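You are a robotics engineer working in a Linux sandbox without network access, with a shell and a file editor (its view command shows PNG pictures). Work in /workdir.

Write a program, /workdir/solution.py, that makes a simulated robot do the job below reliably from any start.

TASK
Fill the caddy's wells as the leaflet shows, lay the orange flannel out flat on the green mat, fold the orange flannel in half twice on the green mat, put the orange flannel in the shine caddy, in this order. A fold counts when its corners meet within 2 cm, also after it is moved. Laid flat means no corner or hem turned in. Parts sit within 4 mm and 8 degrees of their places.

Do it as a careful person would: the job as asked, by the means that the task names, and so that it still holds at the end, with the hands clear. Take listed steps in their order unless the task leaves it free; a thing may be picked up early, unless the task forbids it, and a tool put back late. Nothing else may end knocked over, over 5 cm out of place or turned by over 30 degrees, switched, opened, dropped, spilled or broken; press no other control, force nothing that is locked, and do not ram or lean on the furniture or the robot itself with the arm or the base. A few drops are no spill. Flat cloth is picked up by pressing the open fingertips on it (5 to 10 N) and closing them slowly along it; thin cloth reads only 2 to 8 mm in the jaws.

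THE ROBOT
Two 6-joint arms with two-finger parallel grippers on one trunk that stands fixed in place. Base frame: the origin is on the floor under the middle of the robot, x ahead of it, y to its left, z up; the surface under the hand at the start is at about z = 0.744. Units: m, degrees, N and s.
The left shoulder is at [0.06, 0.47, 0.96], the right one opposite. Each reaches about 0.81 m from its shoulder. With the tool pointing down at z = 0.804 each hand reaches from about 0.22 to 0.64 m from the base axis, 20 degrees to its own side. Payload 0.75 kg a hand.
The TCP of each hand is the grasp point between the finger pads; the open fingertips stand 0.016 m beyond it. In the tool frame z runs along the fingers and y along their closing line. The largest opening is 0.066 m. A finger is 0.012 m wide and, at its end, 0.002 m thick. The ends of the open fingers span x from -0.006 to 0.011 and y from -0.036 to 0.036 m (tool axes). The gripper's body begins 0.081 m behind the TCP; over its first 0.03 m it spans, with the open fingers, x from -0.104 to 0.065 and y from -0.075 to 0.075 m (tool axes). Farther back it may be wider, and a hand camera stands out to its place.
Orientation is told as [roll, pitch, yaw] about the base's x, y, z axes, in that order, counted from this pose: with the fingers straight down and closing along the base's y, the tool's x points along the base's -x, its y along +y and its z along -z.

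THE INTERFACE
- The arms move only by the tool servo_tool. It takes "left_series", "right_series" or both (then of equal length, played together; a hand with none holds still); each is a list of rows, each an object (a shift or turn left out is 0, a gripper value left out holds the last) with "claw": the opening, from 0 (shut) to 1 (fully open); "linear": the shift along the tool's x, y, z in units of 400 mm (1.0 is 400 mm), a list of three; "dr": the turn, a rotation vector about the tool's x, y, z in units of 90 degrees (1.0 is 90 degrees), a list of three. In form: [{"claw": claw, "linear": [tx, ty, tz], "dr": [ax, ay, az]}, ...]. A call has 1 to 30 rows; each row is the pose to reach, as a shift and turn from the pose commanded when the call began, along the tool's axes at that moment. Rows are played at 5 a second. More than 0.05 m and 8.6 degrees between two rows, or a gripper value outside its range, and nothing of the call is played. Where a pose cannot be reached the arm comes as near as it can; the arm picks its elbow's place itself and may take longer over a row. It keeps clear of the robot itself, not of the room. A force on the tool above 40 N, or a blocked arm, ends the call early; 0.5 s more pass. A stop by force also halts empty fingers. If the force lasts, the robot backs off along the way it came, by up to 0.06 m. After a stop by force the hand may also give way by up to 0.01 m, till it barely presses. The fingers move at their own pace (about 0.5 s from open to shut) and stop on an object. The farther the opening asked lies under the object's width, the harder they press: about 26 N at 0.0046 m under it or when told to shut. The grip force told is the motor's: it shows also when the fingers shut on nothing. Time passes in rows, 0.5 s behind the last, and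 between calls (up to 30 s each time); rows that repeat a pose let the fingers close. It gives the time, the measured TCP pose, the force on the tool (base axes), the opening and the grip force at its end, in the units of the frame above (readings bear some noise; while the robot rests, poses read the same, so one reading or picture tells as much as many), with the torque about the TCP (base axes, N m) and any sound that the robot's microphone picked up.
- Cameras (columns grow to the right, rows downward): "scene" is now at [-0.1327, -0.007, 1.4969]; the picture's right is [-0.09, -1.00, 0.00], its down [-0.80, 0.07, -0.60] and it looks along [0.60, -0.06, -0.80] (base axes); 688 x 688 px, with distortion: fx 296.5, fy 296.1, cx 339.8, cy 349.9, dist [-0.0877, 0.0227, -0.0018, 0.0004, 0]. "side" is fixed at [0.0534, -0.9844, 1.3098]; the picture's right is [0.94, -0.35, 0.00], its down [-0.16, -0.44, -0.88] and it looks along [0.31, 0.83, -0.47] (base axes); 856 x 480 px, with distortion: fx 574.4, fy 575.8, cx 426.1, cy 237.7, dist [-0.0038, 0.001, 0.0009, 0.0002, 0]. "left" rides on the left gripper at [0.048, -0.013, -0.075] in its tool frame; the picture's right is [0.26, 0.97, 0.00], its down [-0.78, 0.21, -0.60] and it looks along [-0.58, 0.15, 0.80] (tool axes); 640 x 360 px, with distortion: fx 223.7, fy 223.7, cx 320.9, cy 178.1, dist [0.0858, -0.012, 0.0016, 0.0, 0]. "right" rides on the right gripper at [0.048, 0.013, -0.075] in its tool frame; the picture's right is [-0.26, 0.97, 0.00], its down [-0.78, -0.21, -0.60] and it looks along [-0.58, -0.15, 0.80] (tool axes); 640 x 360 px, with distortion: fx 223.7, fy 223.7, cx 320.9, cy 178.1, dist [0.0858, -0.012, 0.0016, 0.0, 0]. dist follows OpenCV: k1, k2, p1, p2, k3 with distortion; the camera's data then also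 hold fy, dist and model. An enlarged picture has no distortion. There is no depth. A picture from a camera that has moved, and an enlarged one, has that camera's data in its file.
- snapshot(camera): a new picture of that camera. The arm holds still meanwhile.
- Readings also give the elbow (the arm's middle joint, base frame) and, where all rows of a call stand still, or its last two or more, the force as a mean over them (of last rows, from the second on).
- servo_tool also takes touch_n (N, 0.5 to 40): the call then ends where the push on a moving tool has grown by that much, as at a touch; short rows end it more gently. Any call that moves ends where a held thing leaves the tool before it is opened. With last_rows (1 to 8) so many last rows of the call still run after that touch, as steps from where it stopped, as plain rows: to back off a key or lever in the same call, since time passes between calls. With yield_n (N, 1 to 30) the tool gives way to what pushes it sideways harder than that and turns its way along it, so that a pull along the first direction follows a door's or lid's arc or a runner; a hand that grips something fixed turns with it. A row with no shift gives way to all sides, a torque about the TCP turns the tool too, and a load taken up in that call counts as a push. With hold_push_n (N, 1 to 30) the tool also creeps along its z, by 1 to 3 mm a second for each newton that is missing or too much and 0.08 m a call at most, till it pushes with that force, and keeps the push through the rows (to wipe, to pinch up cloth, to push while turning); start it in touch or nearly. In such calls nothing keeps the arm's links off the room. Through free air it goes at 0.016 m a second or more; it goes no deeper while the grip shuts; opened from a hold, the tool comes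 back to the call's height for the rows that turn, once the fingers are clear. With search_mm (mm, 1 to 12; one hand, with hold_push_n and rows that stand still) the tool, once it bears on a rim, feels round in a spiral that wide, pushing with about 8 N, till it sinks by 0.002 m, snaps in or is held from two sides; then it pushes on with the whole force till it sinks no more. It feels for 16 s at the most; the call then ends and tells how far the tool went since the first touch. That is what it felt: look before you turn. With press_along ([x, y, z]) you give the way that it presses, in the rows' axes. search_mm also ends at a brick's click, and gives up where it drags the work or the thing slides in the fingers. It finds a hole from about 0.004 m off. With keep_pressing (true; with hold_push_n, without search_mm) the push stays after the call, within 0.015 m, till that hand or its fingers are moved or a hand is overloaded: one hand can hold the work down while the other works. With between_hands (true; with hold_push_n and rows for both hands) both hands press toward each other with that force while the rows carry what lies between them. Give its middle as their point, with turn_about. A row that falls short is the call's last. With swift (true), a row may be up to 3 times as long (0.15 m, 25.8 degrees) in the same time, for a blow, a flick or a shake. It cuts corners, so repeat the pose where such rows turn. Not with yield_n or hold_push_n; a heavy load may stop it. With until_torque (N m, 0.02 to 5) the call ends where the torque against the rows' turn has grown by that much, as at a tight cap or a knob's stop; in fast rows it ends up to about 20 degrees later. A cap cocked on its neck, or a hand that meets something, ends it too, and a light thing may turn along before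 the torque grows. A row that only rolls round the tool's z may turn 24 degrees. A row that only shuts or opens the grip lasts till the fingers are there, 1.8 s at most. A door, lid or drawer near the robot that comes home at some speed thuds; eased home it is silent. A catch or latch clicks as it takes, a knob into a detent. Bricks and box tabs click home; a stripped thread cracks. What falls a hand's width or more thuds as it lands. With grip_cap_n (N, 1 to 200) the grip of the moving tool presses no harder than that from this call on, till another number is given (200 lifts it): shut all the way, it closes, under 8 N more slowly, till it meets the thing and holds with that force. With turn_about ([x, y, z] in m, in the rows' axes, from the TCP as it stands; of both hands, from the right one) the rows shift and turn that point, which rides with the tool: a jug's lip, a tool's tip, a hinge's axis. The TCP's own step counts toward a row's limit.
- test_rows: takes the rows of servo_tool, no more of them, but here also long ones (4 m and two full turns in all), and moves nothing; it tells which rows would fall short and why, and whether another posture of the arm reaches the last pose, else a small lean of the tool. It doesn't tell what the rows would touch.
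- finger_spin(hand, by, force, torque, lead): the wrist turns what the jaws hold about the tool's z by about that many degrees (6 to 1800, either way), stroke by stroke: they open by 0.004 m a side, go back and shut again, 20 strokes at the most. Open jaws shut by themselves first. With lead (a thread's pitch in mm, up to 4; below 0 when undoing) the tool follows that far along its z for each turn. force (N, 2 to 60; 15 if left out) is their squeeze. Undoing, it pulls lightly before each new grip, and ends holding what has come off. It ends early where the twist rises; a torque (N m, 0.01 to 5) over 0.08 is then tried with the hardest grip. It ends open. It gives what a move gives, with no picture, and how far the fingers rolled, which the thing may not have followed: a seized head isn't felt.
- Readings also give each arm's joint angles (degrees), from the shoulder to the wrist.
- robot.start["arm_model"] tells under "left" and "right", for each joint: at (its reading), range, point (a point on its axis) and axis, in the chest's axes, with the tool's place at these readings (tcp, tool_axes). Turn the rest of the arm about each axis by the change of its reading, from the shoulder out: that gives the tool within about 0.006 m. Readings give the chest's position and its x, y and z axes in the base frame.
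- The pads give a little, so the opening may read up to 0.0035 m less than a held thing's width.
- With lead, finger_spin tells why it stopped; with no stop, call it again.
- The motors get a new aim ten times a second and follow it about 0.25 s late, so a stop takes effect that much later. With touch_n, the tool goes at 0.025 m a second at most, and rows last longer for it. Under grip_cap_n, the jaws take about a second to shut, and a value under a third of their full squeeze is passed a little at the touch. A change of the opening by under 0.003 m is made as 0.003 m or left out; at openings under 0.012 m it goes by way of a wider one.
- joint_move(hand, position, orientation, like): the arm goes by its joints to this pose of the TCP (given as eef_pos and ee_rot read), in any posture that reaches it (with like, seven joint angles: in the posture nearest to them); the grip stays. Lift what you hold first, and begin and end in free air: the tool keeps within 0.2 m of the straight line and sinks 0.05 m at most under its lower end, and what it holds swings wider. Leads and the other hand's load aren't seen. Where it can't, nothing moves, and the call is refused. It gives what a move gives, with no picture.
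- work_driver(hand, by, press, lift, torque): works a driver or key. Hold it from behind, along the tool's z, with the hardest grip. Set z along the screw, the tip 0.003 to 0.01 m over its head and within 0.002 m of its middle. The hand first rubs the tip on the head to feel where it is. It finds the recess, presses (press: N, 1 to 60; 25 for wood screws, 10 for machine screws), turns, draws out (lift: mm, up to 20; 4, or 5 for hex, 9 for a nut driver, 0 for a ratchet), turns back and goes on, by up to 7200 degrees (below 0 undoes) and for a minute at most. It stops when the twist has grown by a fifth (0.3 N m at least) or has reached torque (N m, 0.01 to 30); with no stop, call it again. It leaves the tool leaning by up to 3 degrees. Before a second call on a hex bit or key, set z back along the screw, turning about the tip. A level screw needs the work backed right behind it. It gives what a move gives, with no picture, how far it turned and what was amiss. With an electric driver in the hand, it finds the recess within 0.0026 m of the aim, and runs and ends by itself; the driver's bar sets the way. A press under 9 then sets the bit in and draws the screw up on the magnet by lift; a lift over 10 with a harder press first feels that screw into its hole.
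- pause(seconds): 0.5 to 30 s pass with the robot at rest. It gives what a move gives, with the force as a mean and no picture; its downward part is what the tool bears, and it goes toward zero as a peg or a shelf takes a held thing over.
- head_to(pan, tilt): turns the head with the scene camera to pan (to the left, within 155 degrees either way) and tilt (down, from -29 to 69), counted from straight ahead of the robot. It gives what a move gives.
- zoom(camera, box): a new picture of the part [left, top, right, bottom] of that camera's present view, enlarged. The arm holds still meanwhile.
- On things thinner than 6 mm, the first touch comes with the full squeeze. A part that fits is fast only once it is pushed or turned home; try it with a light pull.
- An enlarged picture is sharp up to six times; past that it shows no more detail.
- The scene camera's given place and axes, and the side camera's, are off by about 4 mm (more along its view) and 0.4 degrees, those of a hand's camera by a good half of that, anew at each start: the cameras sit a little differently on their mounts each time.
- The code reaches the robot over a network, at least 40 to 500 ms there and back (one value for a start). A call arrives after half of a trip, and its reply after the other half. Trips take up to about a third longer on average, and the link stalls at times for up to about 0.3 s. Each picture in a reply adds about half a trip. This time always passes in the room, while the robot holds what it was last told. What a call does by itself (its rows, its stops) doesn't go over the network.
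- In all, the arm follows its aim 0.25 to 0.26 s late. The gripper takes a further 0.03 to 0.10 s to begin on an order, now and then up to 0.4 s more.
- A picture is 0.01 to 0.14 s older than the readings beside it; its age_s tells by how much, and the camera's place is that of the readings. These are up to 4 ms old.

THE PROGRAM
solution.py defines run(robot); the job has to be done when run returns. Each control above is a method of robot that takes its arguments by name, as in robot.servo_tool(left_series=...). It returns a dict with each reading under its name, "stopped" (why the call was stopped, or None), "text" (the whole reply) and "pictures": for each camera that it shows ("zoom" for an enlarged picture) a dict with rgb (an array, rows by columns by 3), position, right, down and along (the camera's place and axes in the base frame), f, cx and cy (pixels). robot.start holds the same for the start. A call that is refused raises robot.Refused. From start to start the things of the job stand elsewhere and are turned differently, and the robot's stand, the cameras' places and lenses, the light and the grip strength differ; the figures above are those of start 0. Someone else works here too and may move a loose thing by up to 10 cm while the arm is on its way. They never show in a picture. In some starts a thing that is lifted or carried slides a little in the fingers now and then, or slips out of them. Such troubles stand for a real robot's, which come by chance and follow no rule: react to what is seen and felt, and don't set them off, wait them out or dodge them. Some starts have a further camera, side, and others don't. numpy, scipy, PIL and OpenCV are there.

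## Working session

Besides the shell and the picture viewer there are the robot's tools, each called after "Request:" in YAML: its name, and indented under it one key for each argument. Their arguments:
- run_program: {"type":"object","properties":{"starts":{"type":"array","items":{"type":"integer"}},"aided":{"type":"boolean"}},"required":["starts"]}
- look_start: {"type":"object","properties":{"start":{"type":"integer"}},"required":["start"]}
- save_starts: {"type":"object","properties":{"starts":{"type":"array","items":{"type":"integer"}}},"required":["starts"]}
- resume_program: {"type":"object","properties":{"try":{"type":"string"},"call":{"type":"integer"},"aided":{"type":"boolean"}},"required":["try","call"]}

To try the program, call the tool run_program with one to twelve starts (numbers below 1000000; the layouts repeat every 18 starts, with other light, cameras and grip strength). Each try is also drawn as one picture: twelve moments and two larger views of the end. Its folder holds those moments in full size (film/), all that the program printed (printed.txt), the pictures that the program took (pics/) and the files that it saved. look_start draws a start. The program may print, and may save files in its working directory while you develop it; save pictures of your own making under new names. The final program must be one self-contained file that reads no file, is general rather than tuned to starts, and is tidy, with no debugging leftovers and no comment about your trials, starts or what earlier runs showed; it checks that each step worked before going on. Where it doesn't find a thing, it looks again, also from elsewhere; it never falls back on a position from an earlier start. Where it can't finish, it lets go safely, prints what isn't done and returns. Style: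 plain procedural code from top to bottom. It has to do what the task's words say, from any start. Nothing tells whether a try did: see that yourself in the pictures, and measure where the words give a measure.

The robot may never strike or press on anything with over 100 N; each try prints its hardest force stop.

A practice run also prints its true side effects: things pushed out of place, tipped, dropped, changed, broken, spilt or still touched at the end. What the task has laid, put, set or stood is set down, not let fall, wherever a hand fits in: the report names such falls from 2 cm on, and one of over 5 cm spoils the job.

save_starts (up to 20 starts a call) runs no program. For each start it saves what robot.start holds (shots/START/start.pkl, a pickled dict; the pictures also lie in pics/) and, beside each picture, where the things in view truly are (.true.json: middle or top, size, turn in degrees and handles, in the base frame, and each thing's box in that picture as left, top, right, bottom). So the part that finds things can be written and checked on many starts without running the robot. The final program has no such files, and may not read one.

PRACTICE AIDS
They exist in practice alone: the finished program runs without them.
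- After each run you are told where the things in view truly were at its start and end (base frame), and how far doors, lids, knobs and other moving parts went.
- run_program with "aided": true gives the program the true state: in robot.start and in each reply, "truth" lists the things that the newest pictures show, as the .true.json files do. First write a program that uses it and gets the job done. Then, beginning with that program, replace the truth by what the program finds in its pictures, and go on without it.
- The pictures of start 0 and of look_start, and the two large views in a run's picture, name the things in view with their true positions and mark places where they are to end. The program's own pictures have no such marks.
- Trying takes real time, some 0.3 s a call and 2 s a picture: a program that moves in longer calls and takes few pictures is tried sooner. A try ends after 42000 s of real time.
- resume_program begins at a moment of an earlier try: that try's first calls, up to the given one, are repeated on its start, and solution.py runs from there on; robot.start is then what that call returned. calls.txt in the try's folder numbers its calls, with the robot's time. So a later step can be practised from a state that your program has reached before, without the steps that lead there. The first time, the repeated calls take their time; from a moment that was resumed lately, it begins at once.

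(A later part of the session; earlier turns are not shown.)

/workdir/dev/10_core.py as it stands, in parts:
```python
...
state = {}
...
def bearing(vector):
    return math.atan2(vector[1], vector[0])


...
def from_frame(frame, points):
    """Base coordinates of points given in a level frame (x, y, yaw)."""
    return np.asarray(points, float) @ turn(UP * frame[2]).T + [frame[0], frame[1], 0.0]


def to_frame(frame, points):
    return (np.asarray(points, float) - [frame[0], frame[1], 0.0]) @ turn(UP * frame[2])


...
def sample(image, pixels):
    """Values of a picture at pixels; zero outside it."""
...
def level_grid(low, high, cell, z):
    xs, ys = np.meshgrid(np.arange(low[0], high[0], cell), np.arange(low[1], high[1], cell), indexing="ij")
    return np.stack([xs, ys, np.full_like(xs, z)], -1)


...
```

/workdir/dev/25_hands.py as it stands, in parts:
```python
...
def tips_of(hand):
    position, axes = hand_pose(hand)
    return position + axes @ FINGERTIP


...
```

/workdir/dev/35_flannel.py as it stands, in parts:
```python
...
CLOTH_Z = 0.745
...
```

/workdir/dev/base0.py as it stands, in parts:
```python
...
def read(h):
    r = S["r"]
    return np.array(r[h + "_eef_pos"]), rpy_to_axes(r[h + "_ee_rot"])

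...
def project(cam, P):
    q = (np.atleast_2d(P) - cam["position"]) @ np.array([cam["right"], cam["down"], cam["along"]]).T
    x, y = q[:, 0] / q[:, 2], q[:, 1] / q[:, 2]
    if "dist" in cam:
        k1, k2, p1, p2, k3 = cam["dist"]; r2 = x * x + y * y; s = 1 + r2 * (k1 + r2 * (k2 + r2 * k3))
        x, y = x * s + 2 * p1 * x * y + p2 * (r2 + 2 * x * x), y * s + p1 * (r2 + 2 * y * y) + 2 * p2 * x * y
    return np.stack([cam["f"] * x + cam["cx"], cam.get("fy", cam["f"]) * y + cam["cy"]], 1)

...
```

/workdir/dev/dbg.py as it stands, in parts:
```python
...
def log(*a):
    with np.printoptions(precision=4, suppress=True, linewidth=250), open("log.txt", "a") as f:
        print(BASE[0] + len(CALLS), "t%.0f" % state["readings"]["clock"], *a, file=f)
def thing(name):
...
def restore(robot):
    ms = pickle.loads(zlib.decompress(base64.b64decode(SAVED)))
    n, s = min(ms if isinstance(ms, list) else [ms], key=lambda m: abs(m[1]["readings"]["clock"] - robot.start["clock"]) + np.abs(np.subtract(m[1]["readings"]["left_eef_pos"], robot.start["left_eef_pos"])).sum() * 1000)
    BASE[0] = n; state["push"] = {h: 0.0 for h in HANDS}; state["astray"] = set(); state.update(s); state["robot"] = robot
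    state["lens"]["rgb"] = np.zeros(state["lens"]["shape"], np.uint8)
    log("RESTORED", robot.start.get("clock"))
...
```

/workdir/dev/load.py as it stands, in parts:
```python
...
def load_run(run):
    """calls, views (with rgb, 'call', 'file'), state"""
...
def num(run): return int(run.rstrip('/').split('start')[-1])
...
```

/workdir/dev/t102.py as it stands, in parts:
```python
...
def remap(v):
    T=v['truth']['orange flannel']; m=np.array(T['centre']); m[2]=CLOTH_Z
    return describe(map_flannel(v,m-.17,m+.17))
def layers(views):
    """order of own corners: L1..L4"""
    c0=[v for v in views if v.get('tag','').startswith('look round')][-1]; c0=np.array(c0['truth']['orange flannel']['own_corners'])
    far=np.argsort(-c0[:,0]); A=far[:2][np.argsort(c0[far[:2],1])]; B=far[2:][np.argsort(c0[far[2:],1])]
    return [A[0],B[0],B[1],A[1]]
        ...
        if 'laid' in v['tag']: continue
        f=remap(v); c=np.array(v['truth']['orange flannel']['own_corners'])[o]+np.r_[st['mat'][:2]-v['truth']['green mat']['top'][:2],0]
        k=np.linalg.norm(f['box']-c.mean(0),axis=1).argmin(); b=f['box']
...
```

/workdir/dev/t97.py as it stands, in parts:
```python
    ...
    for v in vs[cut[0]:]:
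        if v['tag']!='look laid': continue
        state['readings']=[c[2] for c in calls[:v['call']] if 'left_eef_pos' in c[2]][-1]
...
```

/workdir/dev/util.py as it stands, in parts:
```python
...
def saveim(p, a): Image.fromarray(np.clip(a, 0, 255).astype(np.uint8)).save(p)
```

View /workdir/pics/m.png

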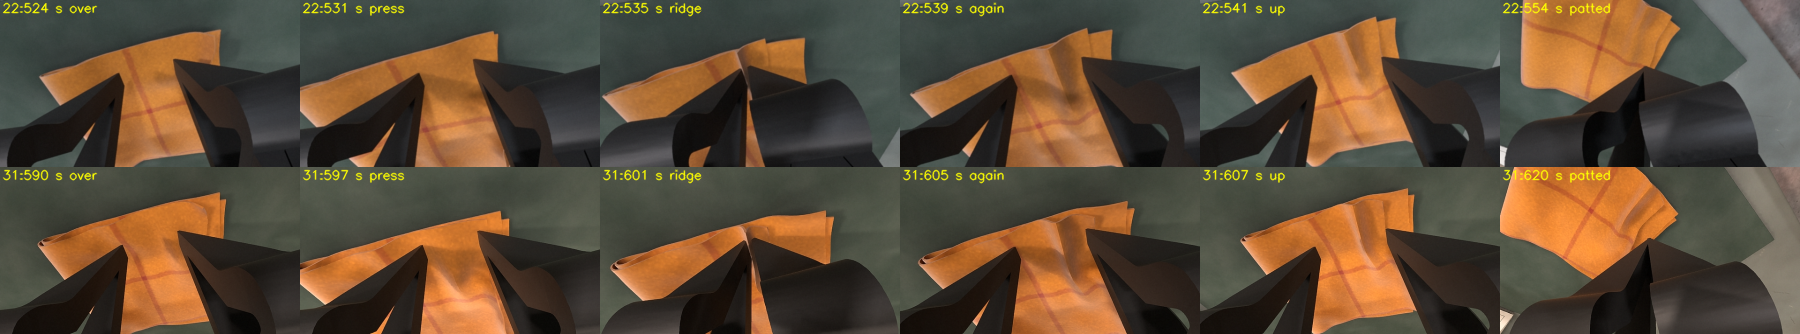

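```bash
cd /workdir
cat > dev/t103.py <<'EOF'
# last hand view at laid, rectified, + scene view
exec(open('dev/t102.py').read())
cols=[]
for run in sys.argv[1:]:
    calls,views,st=load_run(run); state.update(st); o=layers(views); ims=[]
    for tag in ('s laid','look laid'):
        v=[v for v in views if v.get('tag')==tag][-1]
        state['readings']=calls[v['call']-1][2] if 'left_eef_pos' in calls[v['call']-1][2] else state['readings']
        t=tips_of('left'); tr=tips_of('right'); yaw=bearing(t-tr)-math.pi/2; cell=.0005
        g=level_grid((-.1,-.12),(.06,.045),cell,CLOTH_Z+.004); fr=np.r_[t[:2],yaw]
        im=np.ascontiguousarray(sample(v['rgb'],project(v,from_frame(fr,g)))[::-1,::-1])
        c=np.array(v['truth']['orange flannel']['own_corners'])[o]+np.r_[st['mat'][:2]-v['truth']['green mat']['top'][:2],0]
        for p in list(to_frame(fr,c))+[np.zeros(3)]:
            q=(g[-1,-1]-p)/cell; cv2.circle(im,(int(q[1]),int(q[0])),2,(0,255,255),-1)
        cv2.putText(im,'%d'%num(run),(2,310),0,.5,(255,255,0),1,cv2.LINE_AA); ims.append(im[:,:300] if tag=='s laid' else im[:,30:330])
    cols.append(np.vstack(ims))
k=6; cols+=[cols[0]*0]*(-len(cols)%k)
saveim('pics/m.png',np.vstack([np.hstack(cols[i:i+k]) for i in range(0,len(cols),k)]))
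EOF
python3 dev/t103.py runs/112_start*; grep -h "FOLD LINE" runs/112_start*/log.txt | cut -d' ' -f5- | paste - -
```

```text
[0.3942 0.0198] across -1.0 along -1.3	[0.3837 0.0139] across 1.5 along 2.0
[0.3894 0.0668] across -3.7 along -2.7	[0.388  0.0353] across 0.0 along 1.5
[0.367  0.1578] across -0.1 along -0.4	[0.364  0.0424] across 0.9 along 1.1
[0.3893 0.0264] across -0.1 along -0.6	[0.3881 0.0235] across 2.1 along 2.4
[0.3742 0.0209] across 3.1 along 3.1	[0.3812 0.0108] across 0.8 along 2.1
[0.3727 0.1223] across 2.0 along 2.2	[0.3884 0.0464] across -0.5 along 0.5
[0.3884 0.0738] across -0.7 along -1.4	[0.3855 0.0383] across -0.7 along 0.8
[0.3894 0.065 ] across -0.7 along 0.6	[0.3853 0.0324] across -0.4 along 0.1
[0.3988 0.0107] across -2.9 along -3.4	[0.3729 0.0099] across 4.9 along 3.9
[0.3907 0.1598] across 0.1 along 0.6	[0.3867 0.0455] across 0.4 along -0.1
[0.3723 0.0256] across 1.7 along 2.2	[0.3878 0.0029] across 0.2 along 0.2
[0.394  0.1546] across -1.4 along -1.9	[0.3854 0.0425] across -0.4 along 0.3
```

View /workdir/pics/m.png

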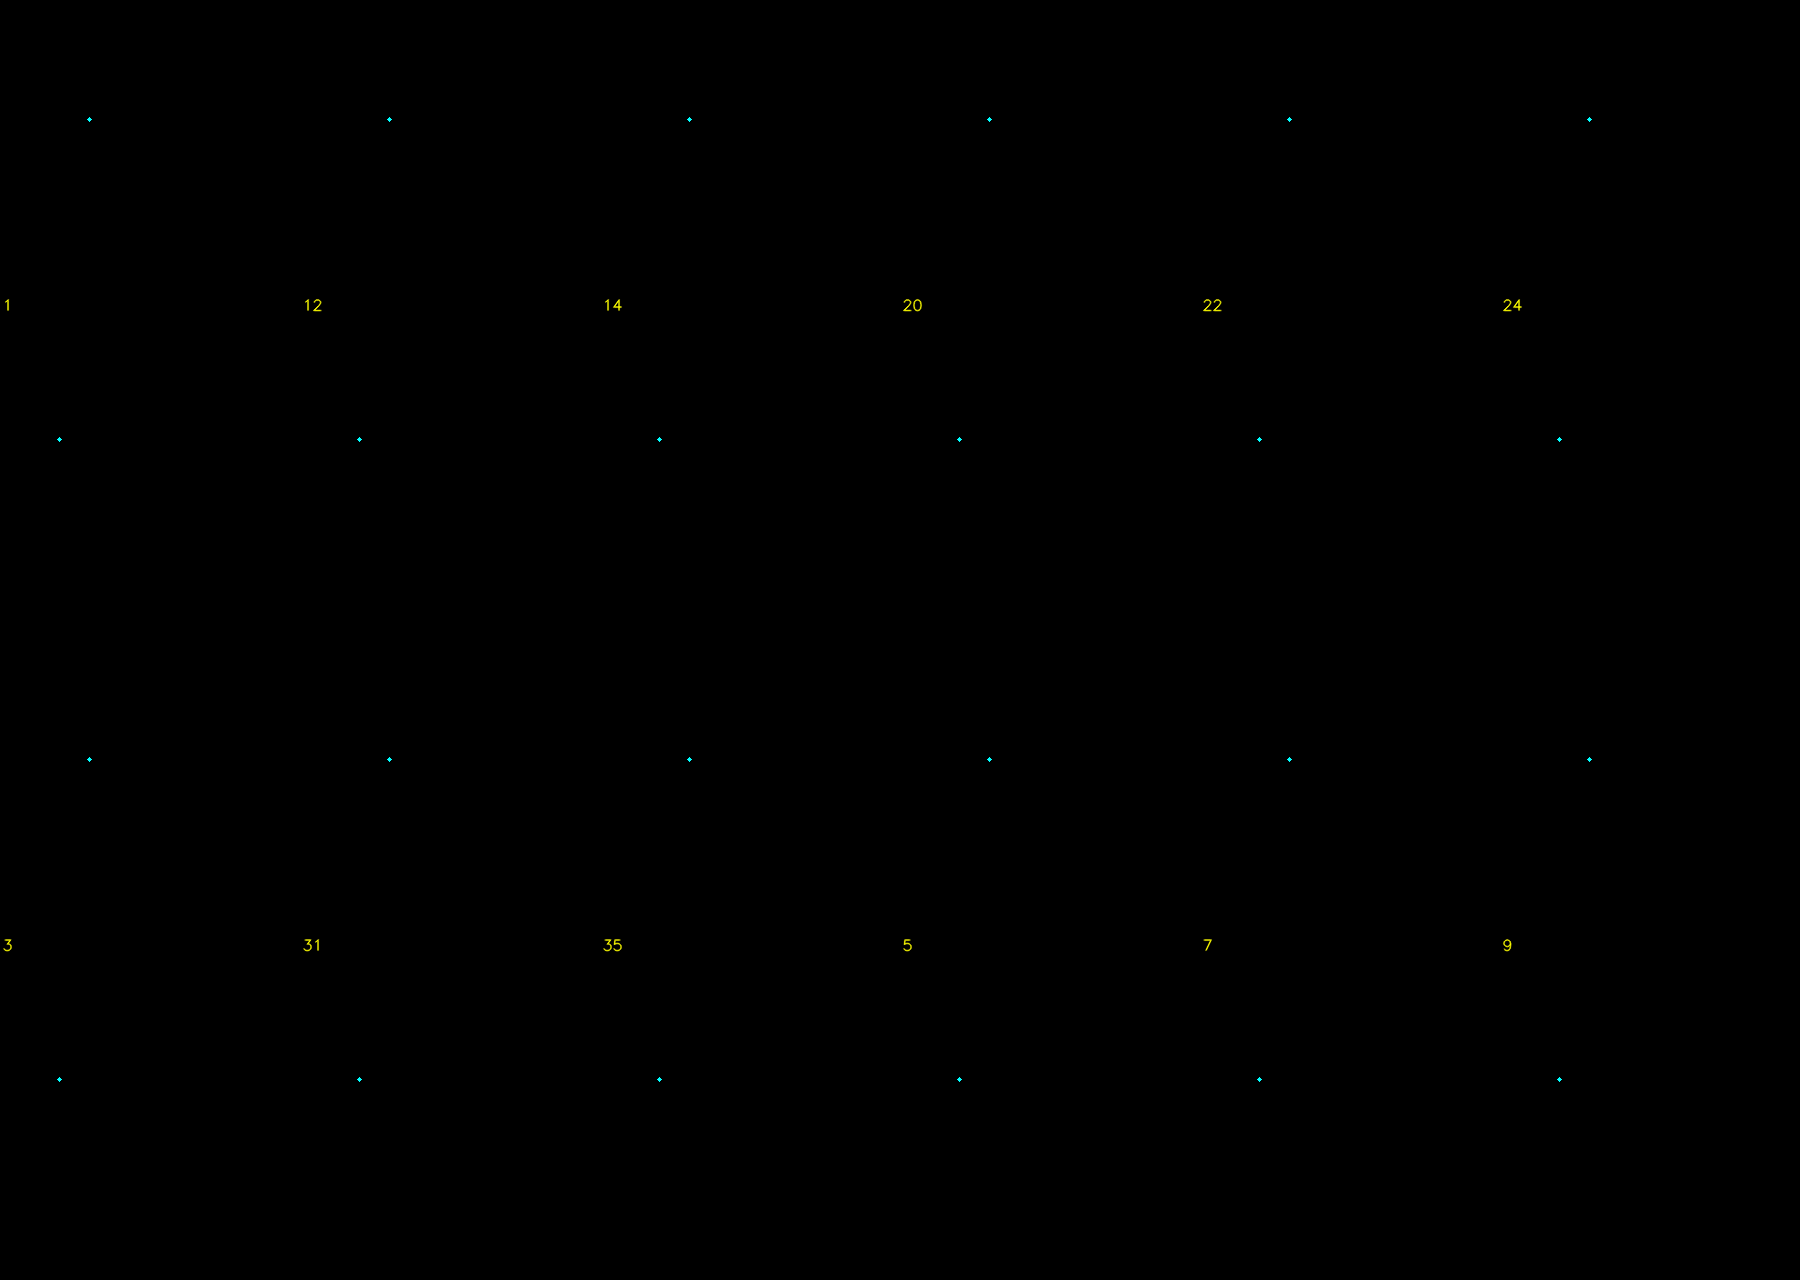

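```bash
cd /workdir && cat >> dev/load.py <<'EOF'
def at_view(calls, v):
    state['readings'] = [c[2] for c in calls[:v['call']] if 'left_eef_pos' in c[2]][-1]
EOF
sed -i "s/^        state\['readings'\]=calls.*/        at_view(calls,v)/" dev/t103.py && python3 dev/t103.py runs/112_start*
```

```text
(no output)
```

View /workdir/pics/m.png

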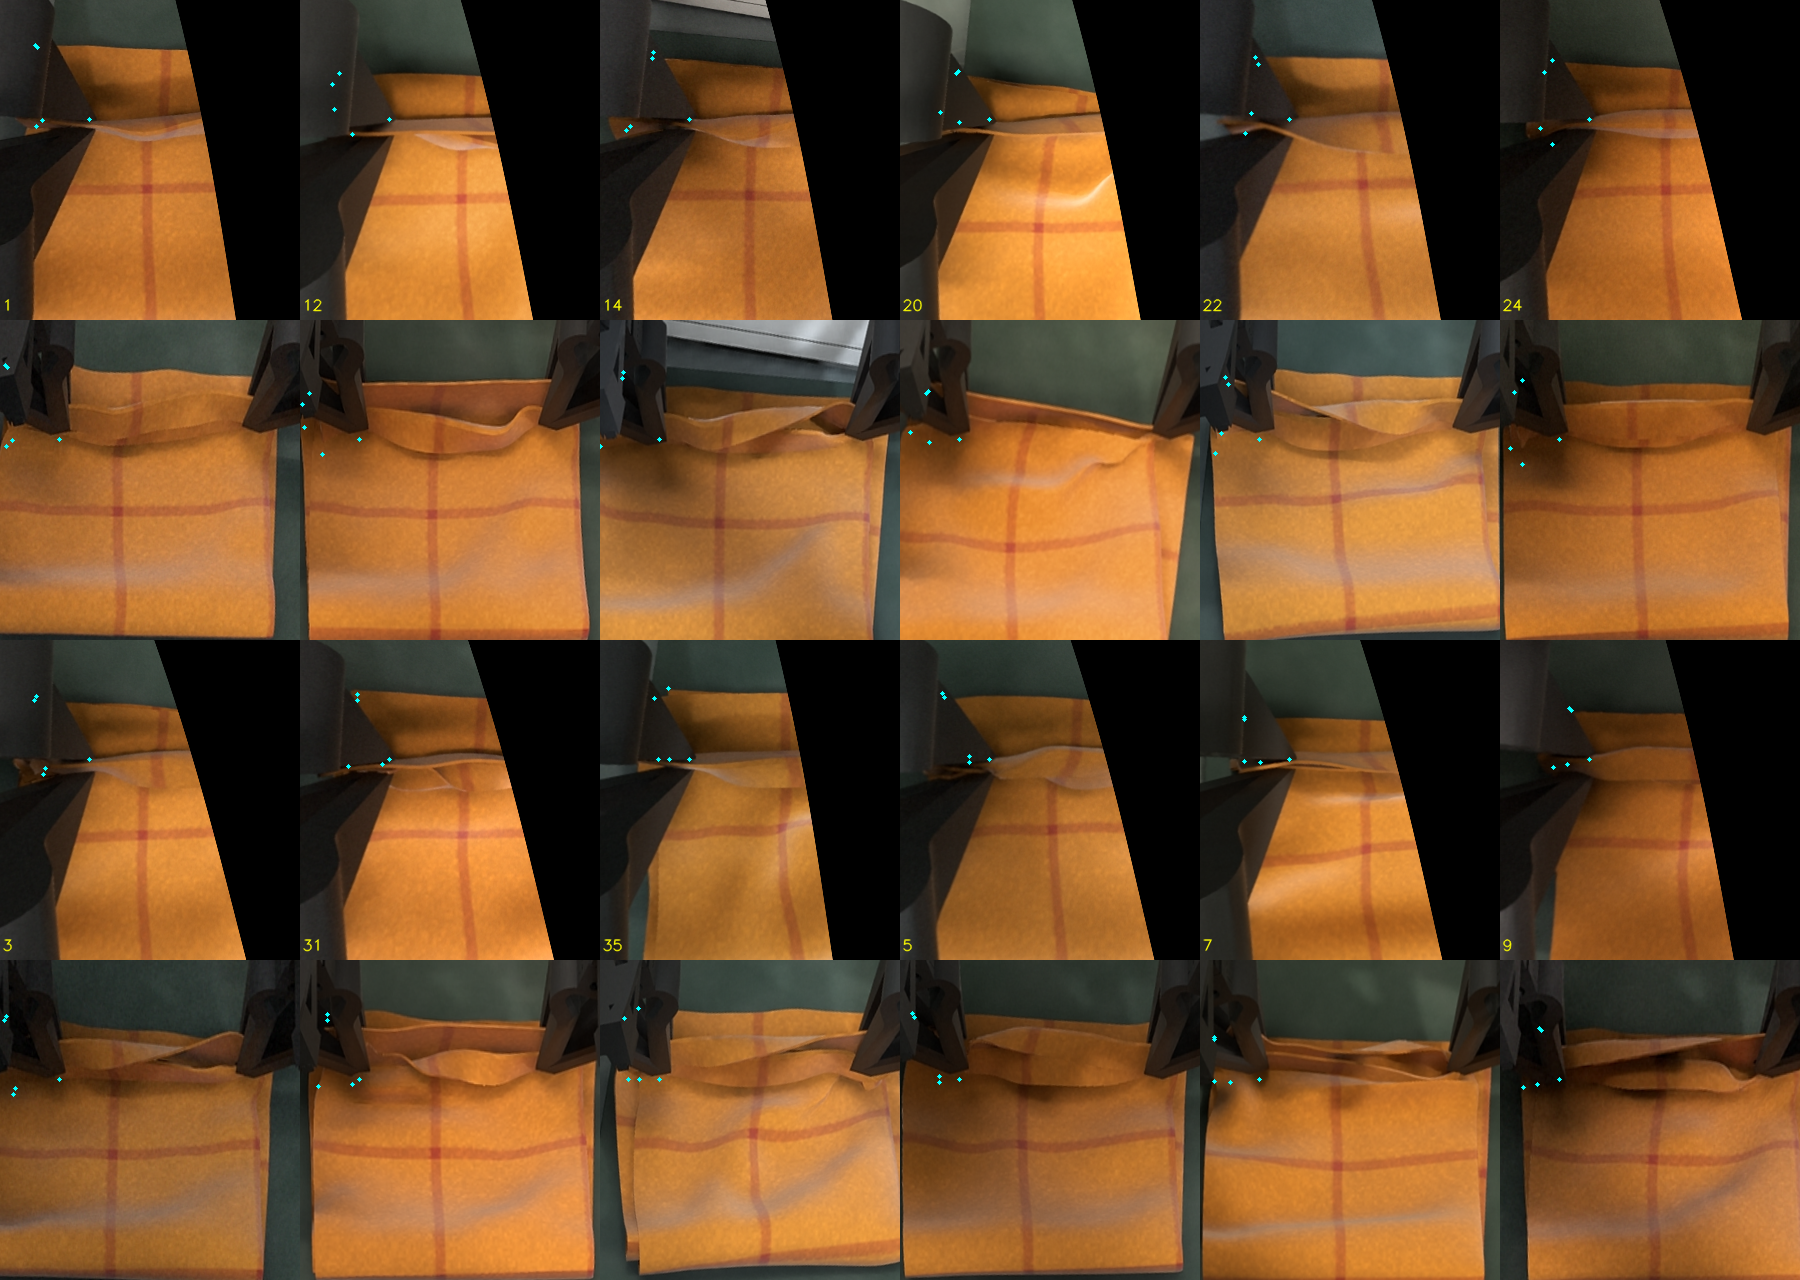

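```bash
cd /workdir && cat dev/30_parts.py
```

```text
# ---------------------------------------------------------------- seeing the parts

# Colours as weights of log red, green and blue, and the range of their sum, taken relative to the bench.
RED, WOOD, GREY = ((1, -1, 0), 0.4, 3.0), ((1, 0, -1), 0.25, 1.15), ((1, 0, -1), -0.4, 0.2)
BLACK, PALE, WARM = ((1, 1, 1), -9.0, -1.0), ((1, 1, 1), -0.3, 9.0), ((1, 0, -1), 0.3, 2.0)
GREEN = ((-1, 1, 0), 0.1, 3.0)
# The parts in the order of the leaflet and of the wells, in metres from their feet. "profile" gives heights and radii,
# "rims" the heights of sharp edges, "top" the colour on top and "bands" that of the side at some heights. "grip" is the
# height of the fingertips on a standing part. A fallen one is taken at its "waist", and its axis slopes by "droop".
PARTS = [
    {"name": "wax tin", "radius": 0.028, "height": 0.027, "grip": 0.010, "waist": 0.02, "droop": 0.0,
     "profile": ([0.0, 0.0175, 0.018, 0.0262], [0.027, 0.027, 0.028, 0.028]), "rims": [0.0, 0.018, 0.0262],
     "top": WARM, "bands": [(0.022, RED)]},
    {"name": "dauber", "radius": 0.014, "height": 0.078, "grip": 0.016, "waist": 0.022, "droop": 0.1,
     "profile": ([0.001, 0.0165, 0.017, 0.027, 0.033, 0.048, 0.07, 0.078],
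                 [0.0135, 0.0123, 0.014, 0.014, 0.007, 0.0065, 0.009, 0.005]), "rims": [0.001, 0.017, 0.027, 0.078],
     "top": WOOD, "bands": [(0.009, BLACK), (0.055, WOOD)]},
    {"name": "cream jar", "radius": 0.022, "height": 0.048, "grip": 0.018, "waist": 0.026, "droop": 0.0,
     "profile": ([0.001, 0.033, 0.036, 0.0473], [0.022, 0.022, 0.021, 0.021]), "rims": [0.001, 0.033, 0.036, 0.0473],
     "top": GREY, "bands": [(0.042, BLACK), (0.006, PALE)]},
    {"name": "edge dye bottle", "radius": 0.0165, "height": 0.075, "grip": 0.020, "waist": 0.04, "droop": 0.0,
     "profile": ([0.001, 0.003, 0.057, 0.061, 0.0615, 0.0745], [0.016, 0.0165, 0.0165, 0.0145, 0.0116, 0.0116]),
     "rims": [0.001, 0.0745], "top": GREY, "bands": [(0.068, BLACK)]}]
LYING = [heading(angle) for angle in np.radians(np.arange(0, 360, 12))]


def girth(part, z):
    return np.interp(z, *part["profile"], left=0.0, right=0.0)


def outline_marks(part, eye):
    """Points on the edges that a part shows to an eye in its own xz plane, and the way that these edges run."""
    points, tangents = [], []
    for z in part["rims"]:
        circle, normals = ring(girth(part, z), round(1300 * girth(part, z)))
        points += list(circle + z * UP)
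        tangents += list(np.cross(normals, UP))
    for z in np.arange(0.003, part["height"] - 0.002, 0.004):
        slope = (girth(part, z + 0.0002) - girth(part, z - 0.0002)) / 0.0004
        cosine = (girth(part, z) + slope * (eye[2] - z)) / eye[0]
        for angle in (math.acos(cosine), -math.acos(cosine)) if abs(cosine) < 1 else ():
            points.append(girth(part, z) * heading(angle) + z * UP)
            tangents.append(unit(slope * heading(angle) + UP))
    points, tangents = np.array(points), np.array(tangents)
    sight = (eye - points) / np.linalg.norm(eye - points, axis=1, keepdims=True)
    x, y, z = np.moveaxis(points + np.arange(0.001, 0.1, 0.001)[:, None, None] * sight, -1, 0)
    hidden = np.any(np.hypot(x, y) < girth(part, z) - 1e-4, 0)
    return points[~hidden], tangents[~hidden]


def edge_field(view, blur):
    """For each pixel, the doubled direction of its colour edge, of unit length where that edge is distinct."""
    if ("edges", blur) not in view:
        across, down = (cv2.Sobel(log_colours(view, blur), -1, *order) / 8 for order in ((1, 0), (0, 1)))
        view["edges", blur] = (np.stack([(across ** 2 - down ** 2).sum(-1), 2 * (across * down).sum(-1)], -1)
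                               / ((across ** 2 + down ** 2).sum(-1, keepdims=True) + (0.05 / blur) ** 2))
    return view["edges", blur]


def foot_of(part, place, axis):
    """The foot of a part that stands at a place, or lies there with its middle."""
    return place + (1 - axis[2]) * ((part["radius"] + 0.022 * part["droop"]) * UP - part["height"] / 2 * axis)


def coloured(view, points, colour):
    """For each row of points, the share of them that a picture shows in this colour."""
    weights, low, high = colour
    values = (np.log(sample(view["rgb"], project(view, points)) + 6.0) - state["bench"]) @ weights
    return np.mean((values > low) & (values < high), 1)


def match_part(view, part, feet, axis, cell):
    """How well a picture agrees with a part whose foot is at each of some points that lie near together."""
    if axis[2]:
        bands = [(ring(0.6 * girth(part, part["height"] - 0.003), 8)[0] + (part["height"] - 0.003) * UP, part["top"])]
    else:
        bands = [(ring(girth(part, z), 16)[0][[-2, -1, 0, 1, 2]] + z * UP, colour) for z, colour in part["bands"]]
        axis = unit(axis - part["droop"] * UP)
    eyes = view["position"] - feet
    toward = eyes - np.outer(eyes @ axis, axis)
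    spans = np.linalg.norm(toward, axis=1, keepdims=True)
    frames = np.stack([toward / spans, np.cross(axis, toward / spans), 0 * toward + axis], 1)
    points, tangents = outline_marks(part, np.array([spans.mean(), 0.0, eyes.mean(0) @ axis]))
    marks = feet[:, None] + points @ frames
    pixels = project(view, marks)
    along = (project(view, marks + 0.001 * tangents @ frames) - pixels) @ [1, 1j]
    field = edge_field(view, max(1, round(0.4 * cell * view["f"] / np.linalg.norm(eyes.mean(0)))))
    agree = -(sample(field, pixels) @ [1, -1j] * (along / (np.abs(along) + 1e-9)) ** 2).real
    shown = (sample(free_of_fingers(view), pixels) * (marks[..., 0] > hidden_before(view, marks[..., 2]))
             * ((marks - view["position"]) @ view["along"] > 0.02) * (marks[..., 2] > surface_at(feet)[:, 2:] - 0.005))
    tinted = np.prod([np.minimum(0.4 + coloured(view, feet[:, None] + band @ frames, colour), 1)
                      for band, colour in bands], 0)
    return (agree * shown).sum(1) / np.maximum(shown.sum(1), 0.6 * len(points)) * tinted


def around(place, reach, cell):
    return level_grid(place - reach, place + reach + cell / 2, cell, place[2]).reshape(-1, 3)


def fanned(axis, degrees):
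    return [axis] if axis[2] else [turn(UP * math.radians(angle)) @ axis for angle in degrees]


def spot_part(view, part, places, axes=(UP,)):
    """The best match for a part near one of these places and along one of these axes: its score, place and axis."""
    tiles = np.floor((places - places.min(0))[:, :2] / 0.1) @ [1, 100]
    matches = []
    for axis in axes:
        for tile in np.unique(tiles):
            scores = match_part(view, part, foot_of(part, places[tiles == tile], axis), axis, 0.003)
            matches.append((scores.max(), places[tiles == tile][scores.argmax()], axis))
    _, place, rough = max(matches, key=lambda match: match[0])
    near, matches = around(place, 0.003, 0.0005), []
    for axis in fanned(rough, range(-8, 9, 2)):
        scores = match_part(view, part, foot_of(part, near, axis), axis, 0.0005)
        matches.append((scores.max(), np.average(near, 0, np.maximum(scores - 0.9 * scores.max(), 1e-9)), axis))
    return max(matches, key=lambda match: match[0])


def bench_views():
    """Pictures of the bench, each with the places that it shows: from the scene camera, then from the hands'."""
    middle = state["mat"][1]
    for low, high in (((0.19, -0.1), (0.66, middle + 0.57)), ((0.19, middle - 0.52), (0.66, -0.08))):
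        view = scene_zoom(corners_of(np.r_[np.add(low, high) / 2, 0], np.subtract(high, low) / 2, BENCH_Z + 0.03))
        yield view, surface_at(level_grid(low, high, 0.003, 0.0).reshape(-1, 3))
    for x, y in [(x, y) for x in (0.27, 0.46) for y in middle + np.arange(0.45, -0.4, -0.2)]:
        hand = "left" if y > 0 else "right"
        facing = -SIDE[hand] * math.pi / 3
        park([other(hand)])
        approach({hand: carrying(hand, np.array([x, y, 0.9]) - 0.04 * heading(facing), facing)}, 0.0)
        view = hand_view(hand)
        state["bench"] = bench_seen(view)
        yield view, surface_at(around(np.array([x, y, 0.0]), 0.105, 0.003))


def find_part(number):
    """A part's place and axis, and the things that the fingers must keep off: x, y, radius and top of each."""
    wide = scene_view()
    state["bench"] = bench_seen(wide)
    things = [np.r_[point[:2], 0.0, WALL_Z] for point in from_frame(state["caddy"], box_outline(
        wide, state["caddy"], CADDY_HALF - 0.003, lambda side: WALL_Z, 25)[0]) if surface_at(point)[2] < DECK_Z]
    things += [np.r_[well_place(k)[:2], PARTS[k]["radius"], TRAY_Z + PARTS[k]["height"]] for k in state["filled"]]
    heap = map_flannel(wide, BENCH_LOW, BENCH_HIGH, 0.003)
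    if heap is not None:
        things += [np.r_[point[:2], 0.0, BENCH_Z + 0.025] for point in heap["grid"][heap["mask"]][::20]]
    for count, (view, places) in enumerate(bench_views()):
        if count == 0:
            others = [(part, spot_part(view, part, places)) for k, part in enumerate(PARTS)
                      if k != number and k not in state["filled"]]
            things += [np.r_[place[:2], part["radius"], place[2] + part["height"]]
                       for part, (score, place, _) in others if score > 0.44]
        for axes, least in (([UP], 0.47), (LYING, 0.52)):
            doubted = state["doubted"].setdefault((number, count, len(axes)), [])
            shunned = np.reshape(doubted + state["out of reach"], (-1, 3))
            fresh = np.all(np.linalg.norm(places[:, None] - shunned, axis=2) > 0.02, 1)
            score, place, axis = spot_part(view, PARTS[number], places[fresh], axes)
            log("SEEN", PARTS[number]["name"], count, "%.2f" % score, place, axis, thing(PARTS[number]["name"])["centre"], thing(PARTS[number]["name"])["tilt"])
            if score > least:
                if score < least + 0.13:
                    doubted.append(place)
                return place, axis, things
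    raise Trouble(f"the {PARTS[number]['name']} was not found")


def close_look(hand, part, place, axis):
    """The place and axis of a part under a hand, as the hand's camera sees it, or None if it isn't there."""
    view = hand_view(hand)
    state["bench"] = bench_seen(view)
    score, place, axis = spot_part(view, part, around(place, 0.016, 0.002), fanned(axis, (-12, 0, 12)))
    log("CLOSE", hand, part["name"], "%.2f" % score, place, axis, thing(part["name"])["centre"])
    return (place, axis) if score > 0.56 else None


def held_foot(view, part, foot):
    """The foot of an upright part in the fingers, in tool axes, with any slide or shift that the hand's camera shows."""
    position, axes = view["tool"]
    place = position + axes @ (foot + [0.0, -0.0011, 0.0])
    slides = place - np.outer(np.arange(-0.003, 0.025, 0.001), UP)
    scores = match_part(view, part, slides, UP, 0.003)
    if scores.max() > max(0.3, scores[:7].max() + 0.1):
        place = slides[scores.argmax()]
    near = around(place, 0.003, 0.00025)
    fits = match_part(view, part, near, UP, 0.0005) - 0.03 * (np.linalg.norm(near - place, axis=1) / 0.001) ** 2
    log("HELD", "%.3f %.2f %.2f" % (0.001 * scores.argmax() - 0.003, scores.max(), fits.max()), np.round(1000 * (near[fits.argmax()] - place) @ axes, 1), opening(view["hand"]))
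    return (near[fits.argmax()] - position) @ axes


def well_place(number):
    return from_frame(state["caddy"], np.r_[WELLS[number], TRAY_Z])


def well_seen(view, number, foot):
    """Where a well is, from the arc of its rim that a hand's camera sees past the part held over it, or None."""
    place, free = well_place(number), free_of_fingers(view)
    body = [ring(radius + 0.0005, 16)[0] + z * UP for z, radius in zip(*PARTS[number]["profile"])]
    covered = project(view, view["tool"][0] + view["tool"][1] @ foot + np.concatenate(body))
    cv2.fillConvexPoly(free, cv2.convexHull(np.int32(covered)), 0)
    circle, normals = ring(WELL_RADII[number], 90)
    for reach in (12, 6, 3):
        good, pixels, across = find_edges(view, at_height(place, DECK_Z) + circle, normals, reach, well_to_wood, free)
        fit = least_squares(lambda x: np.r_[edge_misses(view, at_height(x, DECK_Z) + circle[good], pixels, across),
                                            (x - well_place(number)[:2]) / 0.003],
                            place[:2], loss="soft_l1", x_scale=0.002)
        place = at_height(fit.x, TRAY_Z)
    log("WELL", 1000 * (place - well_place(number)), np.sum(np.abs(fit.fun[:-2]) < 1.0))
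    return place if np.sum(np.abs(fit.fun[:-2]) < 1.0) >= 12 else None


def leaning_top(views, number):
    """The top of a part that leans in its well, as some pictures show it, or None."""
    part, well, matches = PARTS[number], well_place(number), []
    feet = np.concatenate([around(well + z * UP, 0.004, 0.002) for z in (0.002, 0.005, 0.008, 0.011)])
    if coloured(views[0], [well + 0.007 * UP + ring(0.3 * WELL_RADII[number], 12)[0]], GREEN)[0] > 0.5:
        return None
    for axis in (unit(UP + slope * way) for slope in np.arange(0.1, 0.9, 0.06) for way in LYING):
        scores = np.mean([match_part(view, part, feet, axis, 0.002) for view in views], 0)
        matches.append((scores.max(), feet[scores.argmax()] + part["height"] * axis))
    score, top = max(matches, key=lambda match: match[0])
    log("LEANING %.2f" % score, top - well, thing(part["name"])["tilt"])
    return top if score > 0.45 - 0.1 * (len(views) - 1) else None


def look_at_wells():
    """Finds the caddy and notes which wells hold their parts. The hands must be out of the way. Gives the picture."""
    view = find_caddy([k for k in range(4) if k not in state["filled"]])
    matches = [spot_part(view, part, around(well_place(k), 0.006, 0.002)) for k, part in enumerate(PARTS)]
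    state["filled"] = [k for k, (score, place, _) in enumerate(matches)
                       if score > 0.42 and np.linalg.norm(place - well_place(k)) < 0.006]
    log("WELLS", state["filled"], [("%.2f" % m[0], np.round(1000 * (m[1] - well_place(k))[:2])) for k, m in enumerate(matches)])
    return view


# ---------------------------------------------------------------- filling the wells

CLEAR_Z = BENCH_Z + 0.1  # over the tallest part
PITCHES = np.radians([0, -8, 8, -16, 16, 24, 32])


def open_width(part):
    return min(2 * part["radius"] + 0.018, FULL_OPENING)


def holds(hand):
    return opening(hand) > 0.008


def hand_room(pose, width, things):
    """How far the hand, open this wide, stays from things: upright cylinders, each as x, y, radius and top."""
    x, y, radius, top = np.transpose(things)
    points = np.stack([np.c_[x, y, np.maximum(top - drop, BENCH_Z)] for drop in (0.0, 0.02, 0.04)])
    along, across, deep = np.moveaxis((points - pose[0]) @ pose[1], -1, 0)
    rise = TIP - deep
    front, back = (np.where(rise < start, 0.008 + 0.3 * rise, size) for start, size in ((0.09, 0.13), (0.07, 0.07)))
    room = np.hypot(np.maximum(np.maximum(-along - front, along - back), 0),
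                    np.maximum(np.abs(across) - np.minimum(width / 2 + 0.004 + 0.55 * rise, 0.08), 0)) - radius
    return room.min(initial=0.015, where=rise > -0.005)


def best_grip(hand, part, place, things, pitches):
    """The tool axes and pitch that leave the fingers round a standing part most room, the wrist turned little."""
    natural, tips, width = bearing(outward(hand, place)), place + part["grip"] * UP, open_width(part)
    options = sorted((0.002 * abs(roll) + 0.012 * abs(pitch)
                      - hand_room(tips_at(tips, pitched(natural + roll, pitch)), width, things), natural + roll, pitch)
                     for roll in np.radians(np.arange(-120, 121, 10)) for pitch in pitches)
    for _, facing, pitch in options:
        if is_free(hand, *tips_at(tips, pitched(facing, pitch)), width):
            return pitched(facing, pitch), pitch
    return None, None


def over(hand, point, axes):
    """The pose with the fingertips at a point, drawn toward the shoulder if the arm can't reach that."""
    position = tips_at(point, axes)[0]
    for _ in range(20):
        if not within_reach(hand, position, axes):
            position = position - 0.004 * outward(hand, position)
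    return position, axes


def withdraw(hand, part):
    """Opens the jaws and lifts the hand over all parts."""
    set_jaws({hand: open_width(part)}, 2)
    move(hand, *over(hand, at_height(held_point(hand), CLEAR_Z), state["goal"][hand][1]), step=0.015)
    reset_aim(hand)


def grip_point(part, place, axis, axes):
    if axis[2]:
        return place + part["grip"] * UP
    return foot_of(part, place, axis) + part["waist"] * axis + 0.007 * axes[:, 2]


def pick(hand, part, place, axis, axes):
    """Grips a part, guided by the hand's camera. Gives its foot in the tool's axes, or None with the hand up."""
    set_jaws({hand: open_width(part)})
    approach({hand: over(hand, at_height(grip_point(part, place, axis, axes), CLEAR_Z), axes)}, 0.0)
    top = place[2] + (part["height"] if axis[2] else 2 * part["radius"]) + 0.012
    for _ in range(2):
        seen = close_look(hand, part, place, axis)
        if seen is None:
            break
        axes = turn(UP * (1 - axis[2]) * (bearing(seen[1]) - bearing(axis))) @ axes
        place, axis = seen
        if move(hand, *tips_at(at_height(grip_point(part, place, axis, axes), top), axes), step=0.015)["stopped"]:
            break
    else:
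        settle([hand], 0.0015, 2)
        if not move(hand, *tips_at(grip_point(part, place, axis, axes), axes), step=0.01)["stopped"]:
            settle([hand], 0.001, 2)
            set_jaws({hand: 0.0}, 2)
            show(hand, "gripped")
            if abs(opening(hand) + 0.0015 - 2 * part["radius"]) < 0.005:
                position, axes = hand_pose(hand)
                return (foot_of(part, place, axis) - position) @ axes * [1, 0, 1]
    withdraw(hand, part)
    return None


def carry(hand, foot, points, axes, step=0.018):
    """Takes a held part's foot through points. False if the part is lost."""
    for point in points:
        if holds(hand):
            move(hand, *over(hand, point + axes @ (FINGERTIP - foot), axes), step=step)
    return holds(hand)


def set_off(hand, foot, end, axes, things):
    """Carries a held part toward an end, low while the way is clear, and lifts it. Gives that end at this height."""
    first = state["goal"][hand]
    start = first[0] + first[1] @ foot
    length = np.linalg.norm((end - start)[:2])
    x, y, radius, top = np.transpose(things)
    along, across, _ = to_frame(np.r_[start[:2], bearing(end - start)], np.c_[x, y, top]).T
    near = (along > 0) & (along < length + 0.06) & (np.abs(across) < radius + 0.06)
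    height = top.max(initial=MAT_Z, where=near) + 0.025
    share = max((along - radius - 0.085).min(initial=length, where=near), 0.0) / (length + 0.001)
    low = at_height(start + share * (end - start), max(start[2], MAT_Z + 0.018))
    carry(hand, foot, [at_height(start, low[2])], first[1])
    carry(hand, foot, [low, at_height(low, height)], blend(hand, first, (end, axes), share, False)[1])
    return at_height(end, height)


def stand_on_mat(hand, part, foot, spot, axes, things):
    """Carries a held part to a spot, lowers it till it bears and lets go. False if it was lost on the way."""
    held = carry(hand, foot, [set_off(hand, foot, spot, axes, things), spot + 0.022 * UP], axes)
    if held:
        play({hand: [state["aim"][hand]] * 9}, **push_down([hand], 3.0))
        show(hand, "stood")
        held = holds(hand)
    withdraw(hand, part)
    return held


def stand_up(part, place, axis, spot, things):
    """Takes a fallen part with the fingers slanting toward its foot, tips it upright and stands it at a spot."""
    options = []
    for slant, skew, hand in itertools.product(np.radians([-35, -25, -12, 0, 15]), (0, 0.15, -0.15, 0.3, -0.3), HANDS):
        axes = pitched(bearing(axis) + skew, slant)
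        pose = tips_at(grip_point(part, place, axis, axes), axes)
        if is_free(hand, *pose, open_width(part)):
            options.append((slant + abs(skew) - 60 * min(hand_room(pose, open_width(part), things), 0.004),
                            slant, skew, hand))
    if not options:
        state["out of reach"].append(place)
        return
    _, slant, skew, hand = min(options)
    axes = pitched(bearing(axis) + skew, slant)
    log("STAND UP", hand, slant, skew)
    park([other(hand)])
    foot = pick(hand, part, place, axis, axes)
    if foot is not None:
        carry(hand, foot, [at_height(foot_of(part, place, axis), CLEAR_Z)], axes)
        for pitch, facing in itertools.product(slant + np.radians(np.arange(90, 0, -4)), (1.9, 2.2, 1.6, 2.5)):
            axes = pitched(-SIDE[hand] * facing, pitch)
            if is_free(hand, spot + part["radius"] * math.cos(pitch - slant) * UP - axes @ foot, axes):
                break
        log("TIPPED", math.degrees(pitch - slant), facing)
        carry(hand, foot, [at_height(spot, CLEAR_Z)], axes)
        stand_on_mat(hand, part, foot, spot + part["radius"] * math.cos(pitch - slant) * UP, axes, things)


def insert(number, foot, axes, things):
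    """Carries the part in the right hand over the tray to its well and sinks it in. False if it didn't go in."""
    def foot_now():
        position, frame = hand_pose("right")
        return position + frame @ foot

    part, behind = PARTS[number], 0.075 * heading(state["caddy"][2])
    entry = set_off("right", foot, from_frame(state["caddy"], [WELLS[0, 0], CADDY_HALF[1], 0.0]) + behind, axes, things)
    lookout_point = at_height(well_place(number) - 0.008 * level(axes[:, 0]), DECK_Z + 0.045)
    if not carry("right", foot, [entry, lookout_point + behind, lookout_point], axes):
        return False
    view = hand_view("right")
    foot = held_foot(view, part, foot)
    well = well_seen(view, number, foot)
    if well is None or not carry("right", foot, [at_height(well, DECK_Z + 0.005)], axes, 0.012):
        return False
    settle(["right"], (0.0007, 0.0007, 0.0025), 12)
    show("right", "over well")
    carry("right", foot, [at_height(well, DECK_Z - 0.0045)], axes, 0.002)
    show("right", "tried %.4f" % (DECK_Z - foot_now()[2]))
    deepest = min(part["grip"] - 0.004, DECK_Z - TRAY_Z - 0.001)  # the fingertips must stay out of the well
    if foot_now()[2] < DECK_Z - 0.004 and state["readings"]["right_wrist_force"][2] < 9.0:
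        carry("right", foot, [at_height(well, DECK_Z - deepest)], axes, 0.003)
    elif holds("right") and deepest > 0.01:
        play({"right": [state["aim"]["right"]] * 3}, search_mm=4, **push_down(["right"], 6.0))
        take_stock("right")
    show("right", "seated %.4f" % (DECK_Z - foot_now()[2]))
    return foot_now()[2] < DECK_Z - 0.65 * deepest and np.linalg.norm((foot_now() - well)[:2]) < 0.007


def straighten(number, view):
    """Brings the top of a part that leans in its well over that well, between loose jaws. False if none leans there."""
    part, well, top = PARTS[number], well_place(number), leaning_top([view], number)
    if top is None:
        return False
    end, natural = well + max(part["height"] - 0.016, 0.015) * UP, bearing(outward("right", well))
    options = [pitched(bearing(top - well) + side * angle, pitch) for angle in np.radians([90, 70, 110, 50])
               for pitch in PITCHES for side in (1, -1) if abs(wrapped(bearing(top - well) + side * angle - natural)) < 2.1]
    axes = next((axes for axes in options if all(is_free("right", *tips_at(point, axes)) for point in (top, end))), None)
    if axes is None:
        return False
    set_jaws({"right": open_width(part)})
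    approach({"right": over("right", at_height(top, CLEAR_Z + 0.01), axes)}, 0.0)
    top = leaning_top([view, hand_view("right")], number)
    if top is not None:
        start = at_height(top + 0.008 * unit(well - top), max(top[2] - 0.016, end[2]))
        follow({"right": [tips_at(start + height * UP, axes) for height in (0.025, 0.0)]}, step=0.008)
        set_jaws({"right": 2 * girth(part, part["height"] - 0.008) + 0.003}, 3)
        if not move("right", *tips_at(end, axes), step=0.003)["stopped"]:
            settle(["right"], 0.001, 3)
            set_jaws({"right": 0.0}, 3)
    withdraw("right", part)
    return True


def free_spot(things):
    """A place on the mat or beside it where both hands reach, as far as need be from other things."""
    x, y, radius, _ = np.transpose(things)
    spots = [np.array([max(0.32, state["mat"][0] - 0.14) + ahead, -0.015 + aside, 0.0])
             for ahead in (0.0, 0.05, 0.1) for aside in (0.0, 0.02, -0.03)]
    return surface_at(max(spots, key=lambda spot: (np.hypot(x - spot[0], y - spot[1]) - radius).min(initial=0.05)))


def hand_over(part, place, spot, things):
    """The nearer hand stands a part at a spot. False if it did not get there."""
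    hand = nearer_first(place)[0]
    axes, pitch = best_grip(hand, part, place, things, PITCHES)
    spot_axes = None if axes is None else best_grip(hand, part, spot, things, [pitch])[0]
    if spot_axes is None:
        state["out of reach"].append(place)
        return False
    park([other(hand)])
    foot = pick(hand, part, place, UP, axes)
    return foot is not None and stand_on_mat(hand, part, foot, spot, spot_axes, things)


def fill_well(number):
    """One try at a well: the left hand stands the part on the mat, where the right hand takes it."""
    part = PARTS[number]
    place, axis, things = find_part(number)
    spot = free_spot(things)
    if not axis[2]:
        stand_up(part, place, axis, spot, things)
        return
    well_axes, pitch = best_grip("right", part, well_place(number), things, PITCHES)
    spot_axes = None if well_axes is None else best_grip("right", part, spot, things, [pitch])[0]
    if spot_axes is None:
        raise Trouble(f"the well of the {part['name']} is out of reach")
    log("WELL GRIP", pitch, math.degrees(attitude(well_axes)[0]))
    axes = best_grip("right", part, place, things, [pitch])[0]
    if axes is None:
        if not hand_over(part, place, spot, things):
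            return
        place, axes = spot, spot_axes
    park(["left"])
    foot = pick("right", part, place, UP, axes)
    if foot is None:
        return
    if not insert(number, foot, well_axes, things) and holds("right"):
        carry("right", foot, [at_height(held_point("right"), CLEAR_Z + 0.02)], well_axes)
        reset_aim("right")
        stand_on_mat("right", part, foot, spot, spot_axes, things)
    else:
        withdraw("right", part)


def fill_wells():
    """Fills the wells in the leaflet's order, looking at all of them after each try."""
    state["filled"], state["doubted"], state["out of reach"] = [], {}, []
    for _ in range(24):
        park(HANDS)
        view = look_at_wells()
        empty = [number for number in range(4) if number not in state["filled"]]
        mark("wells%d" % _)
        if not empty:
            return
        if not straighten(empty[0], view):
            fill_well(empty[0])
    raise Trouble("the wells could not all be filled")
```

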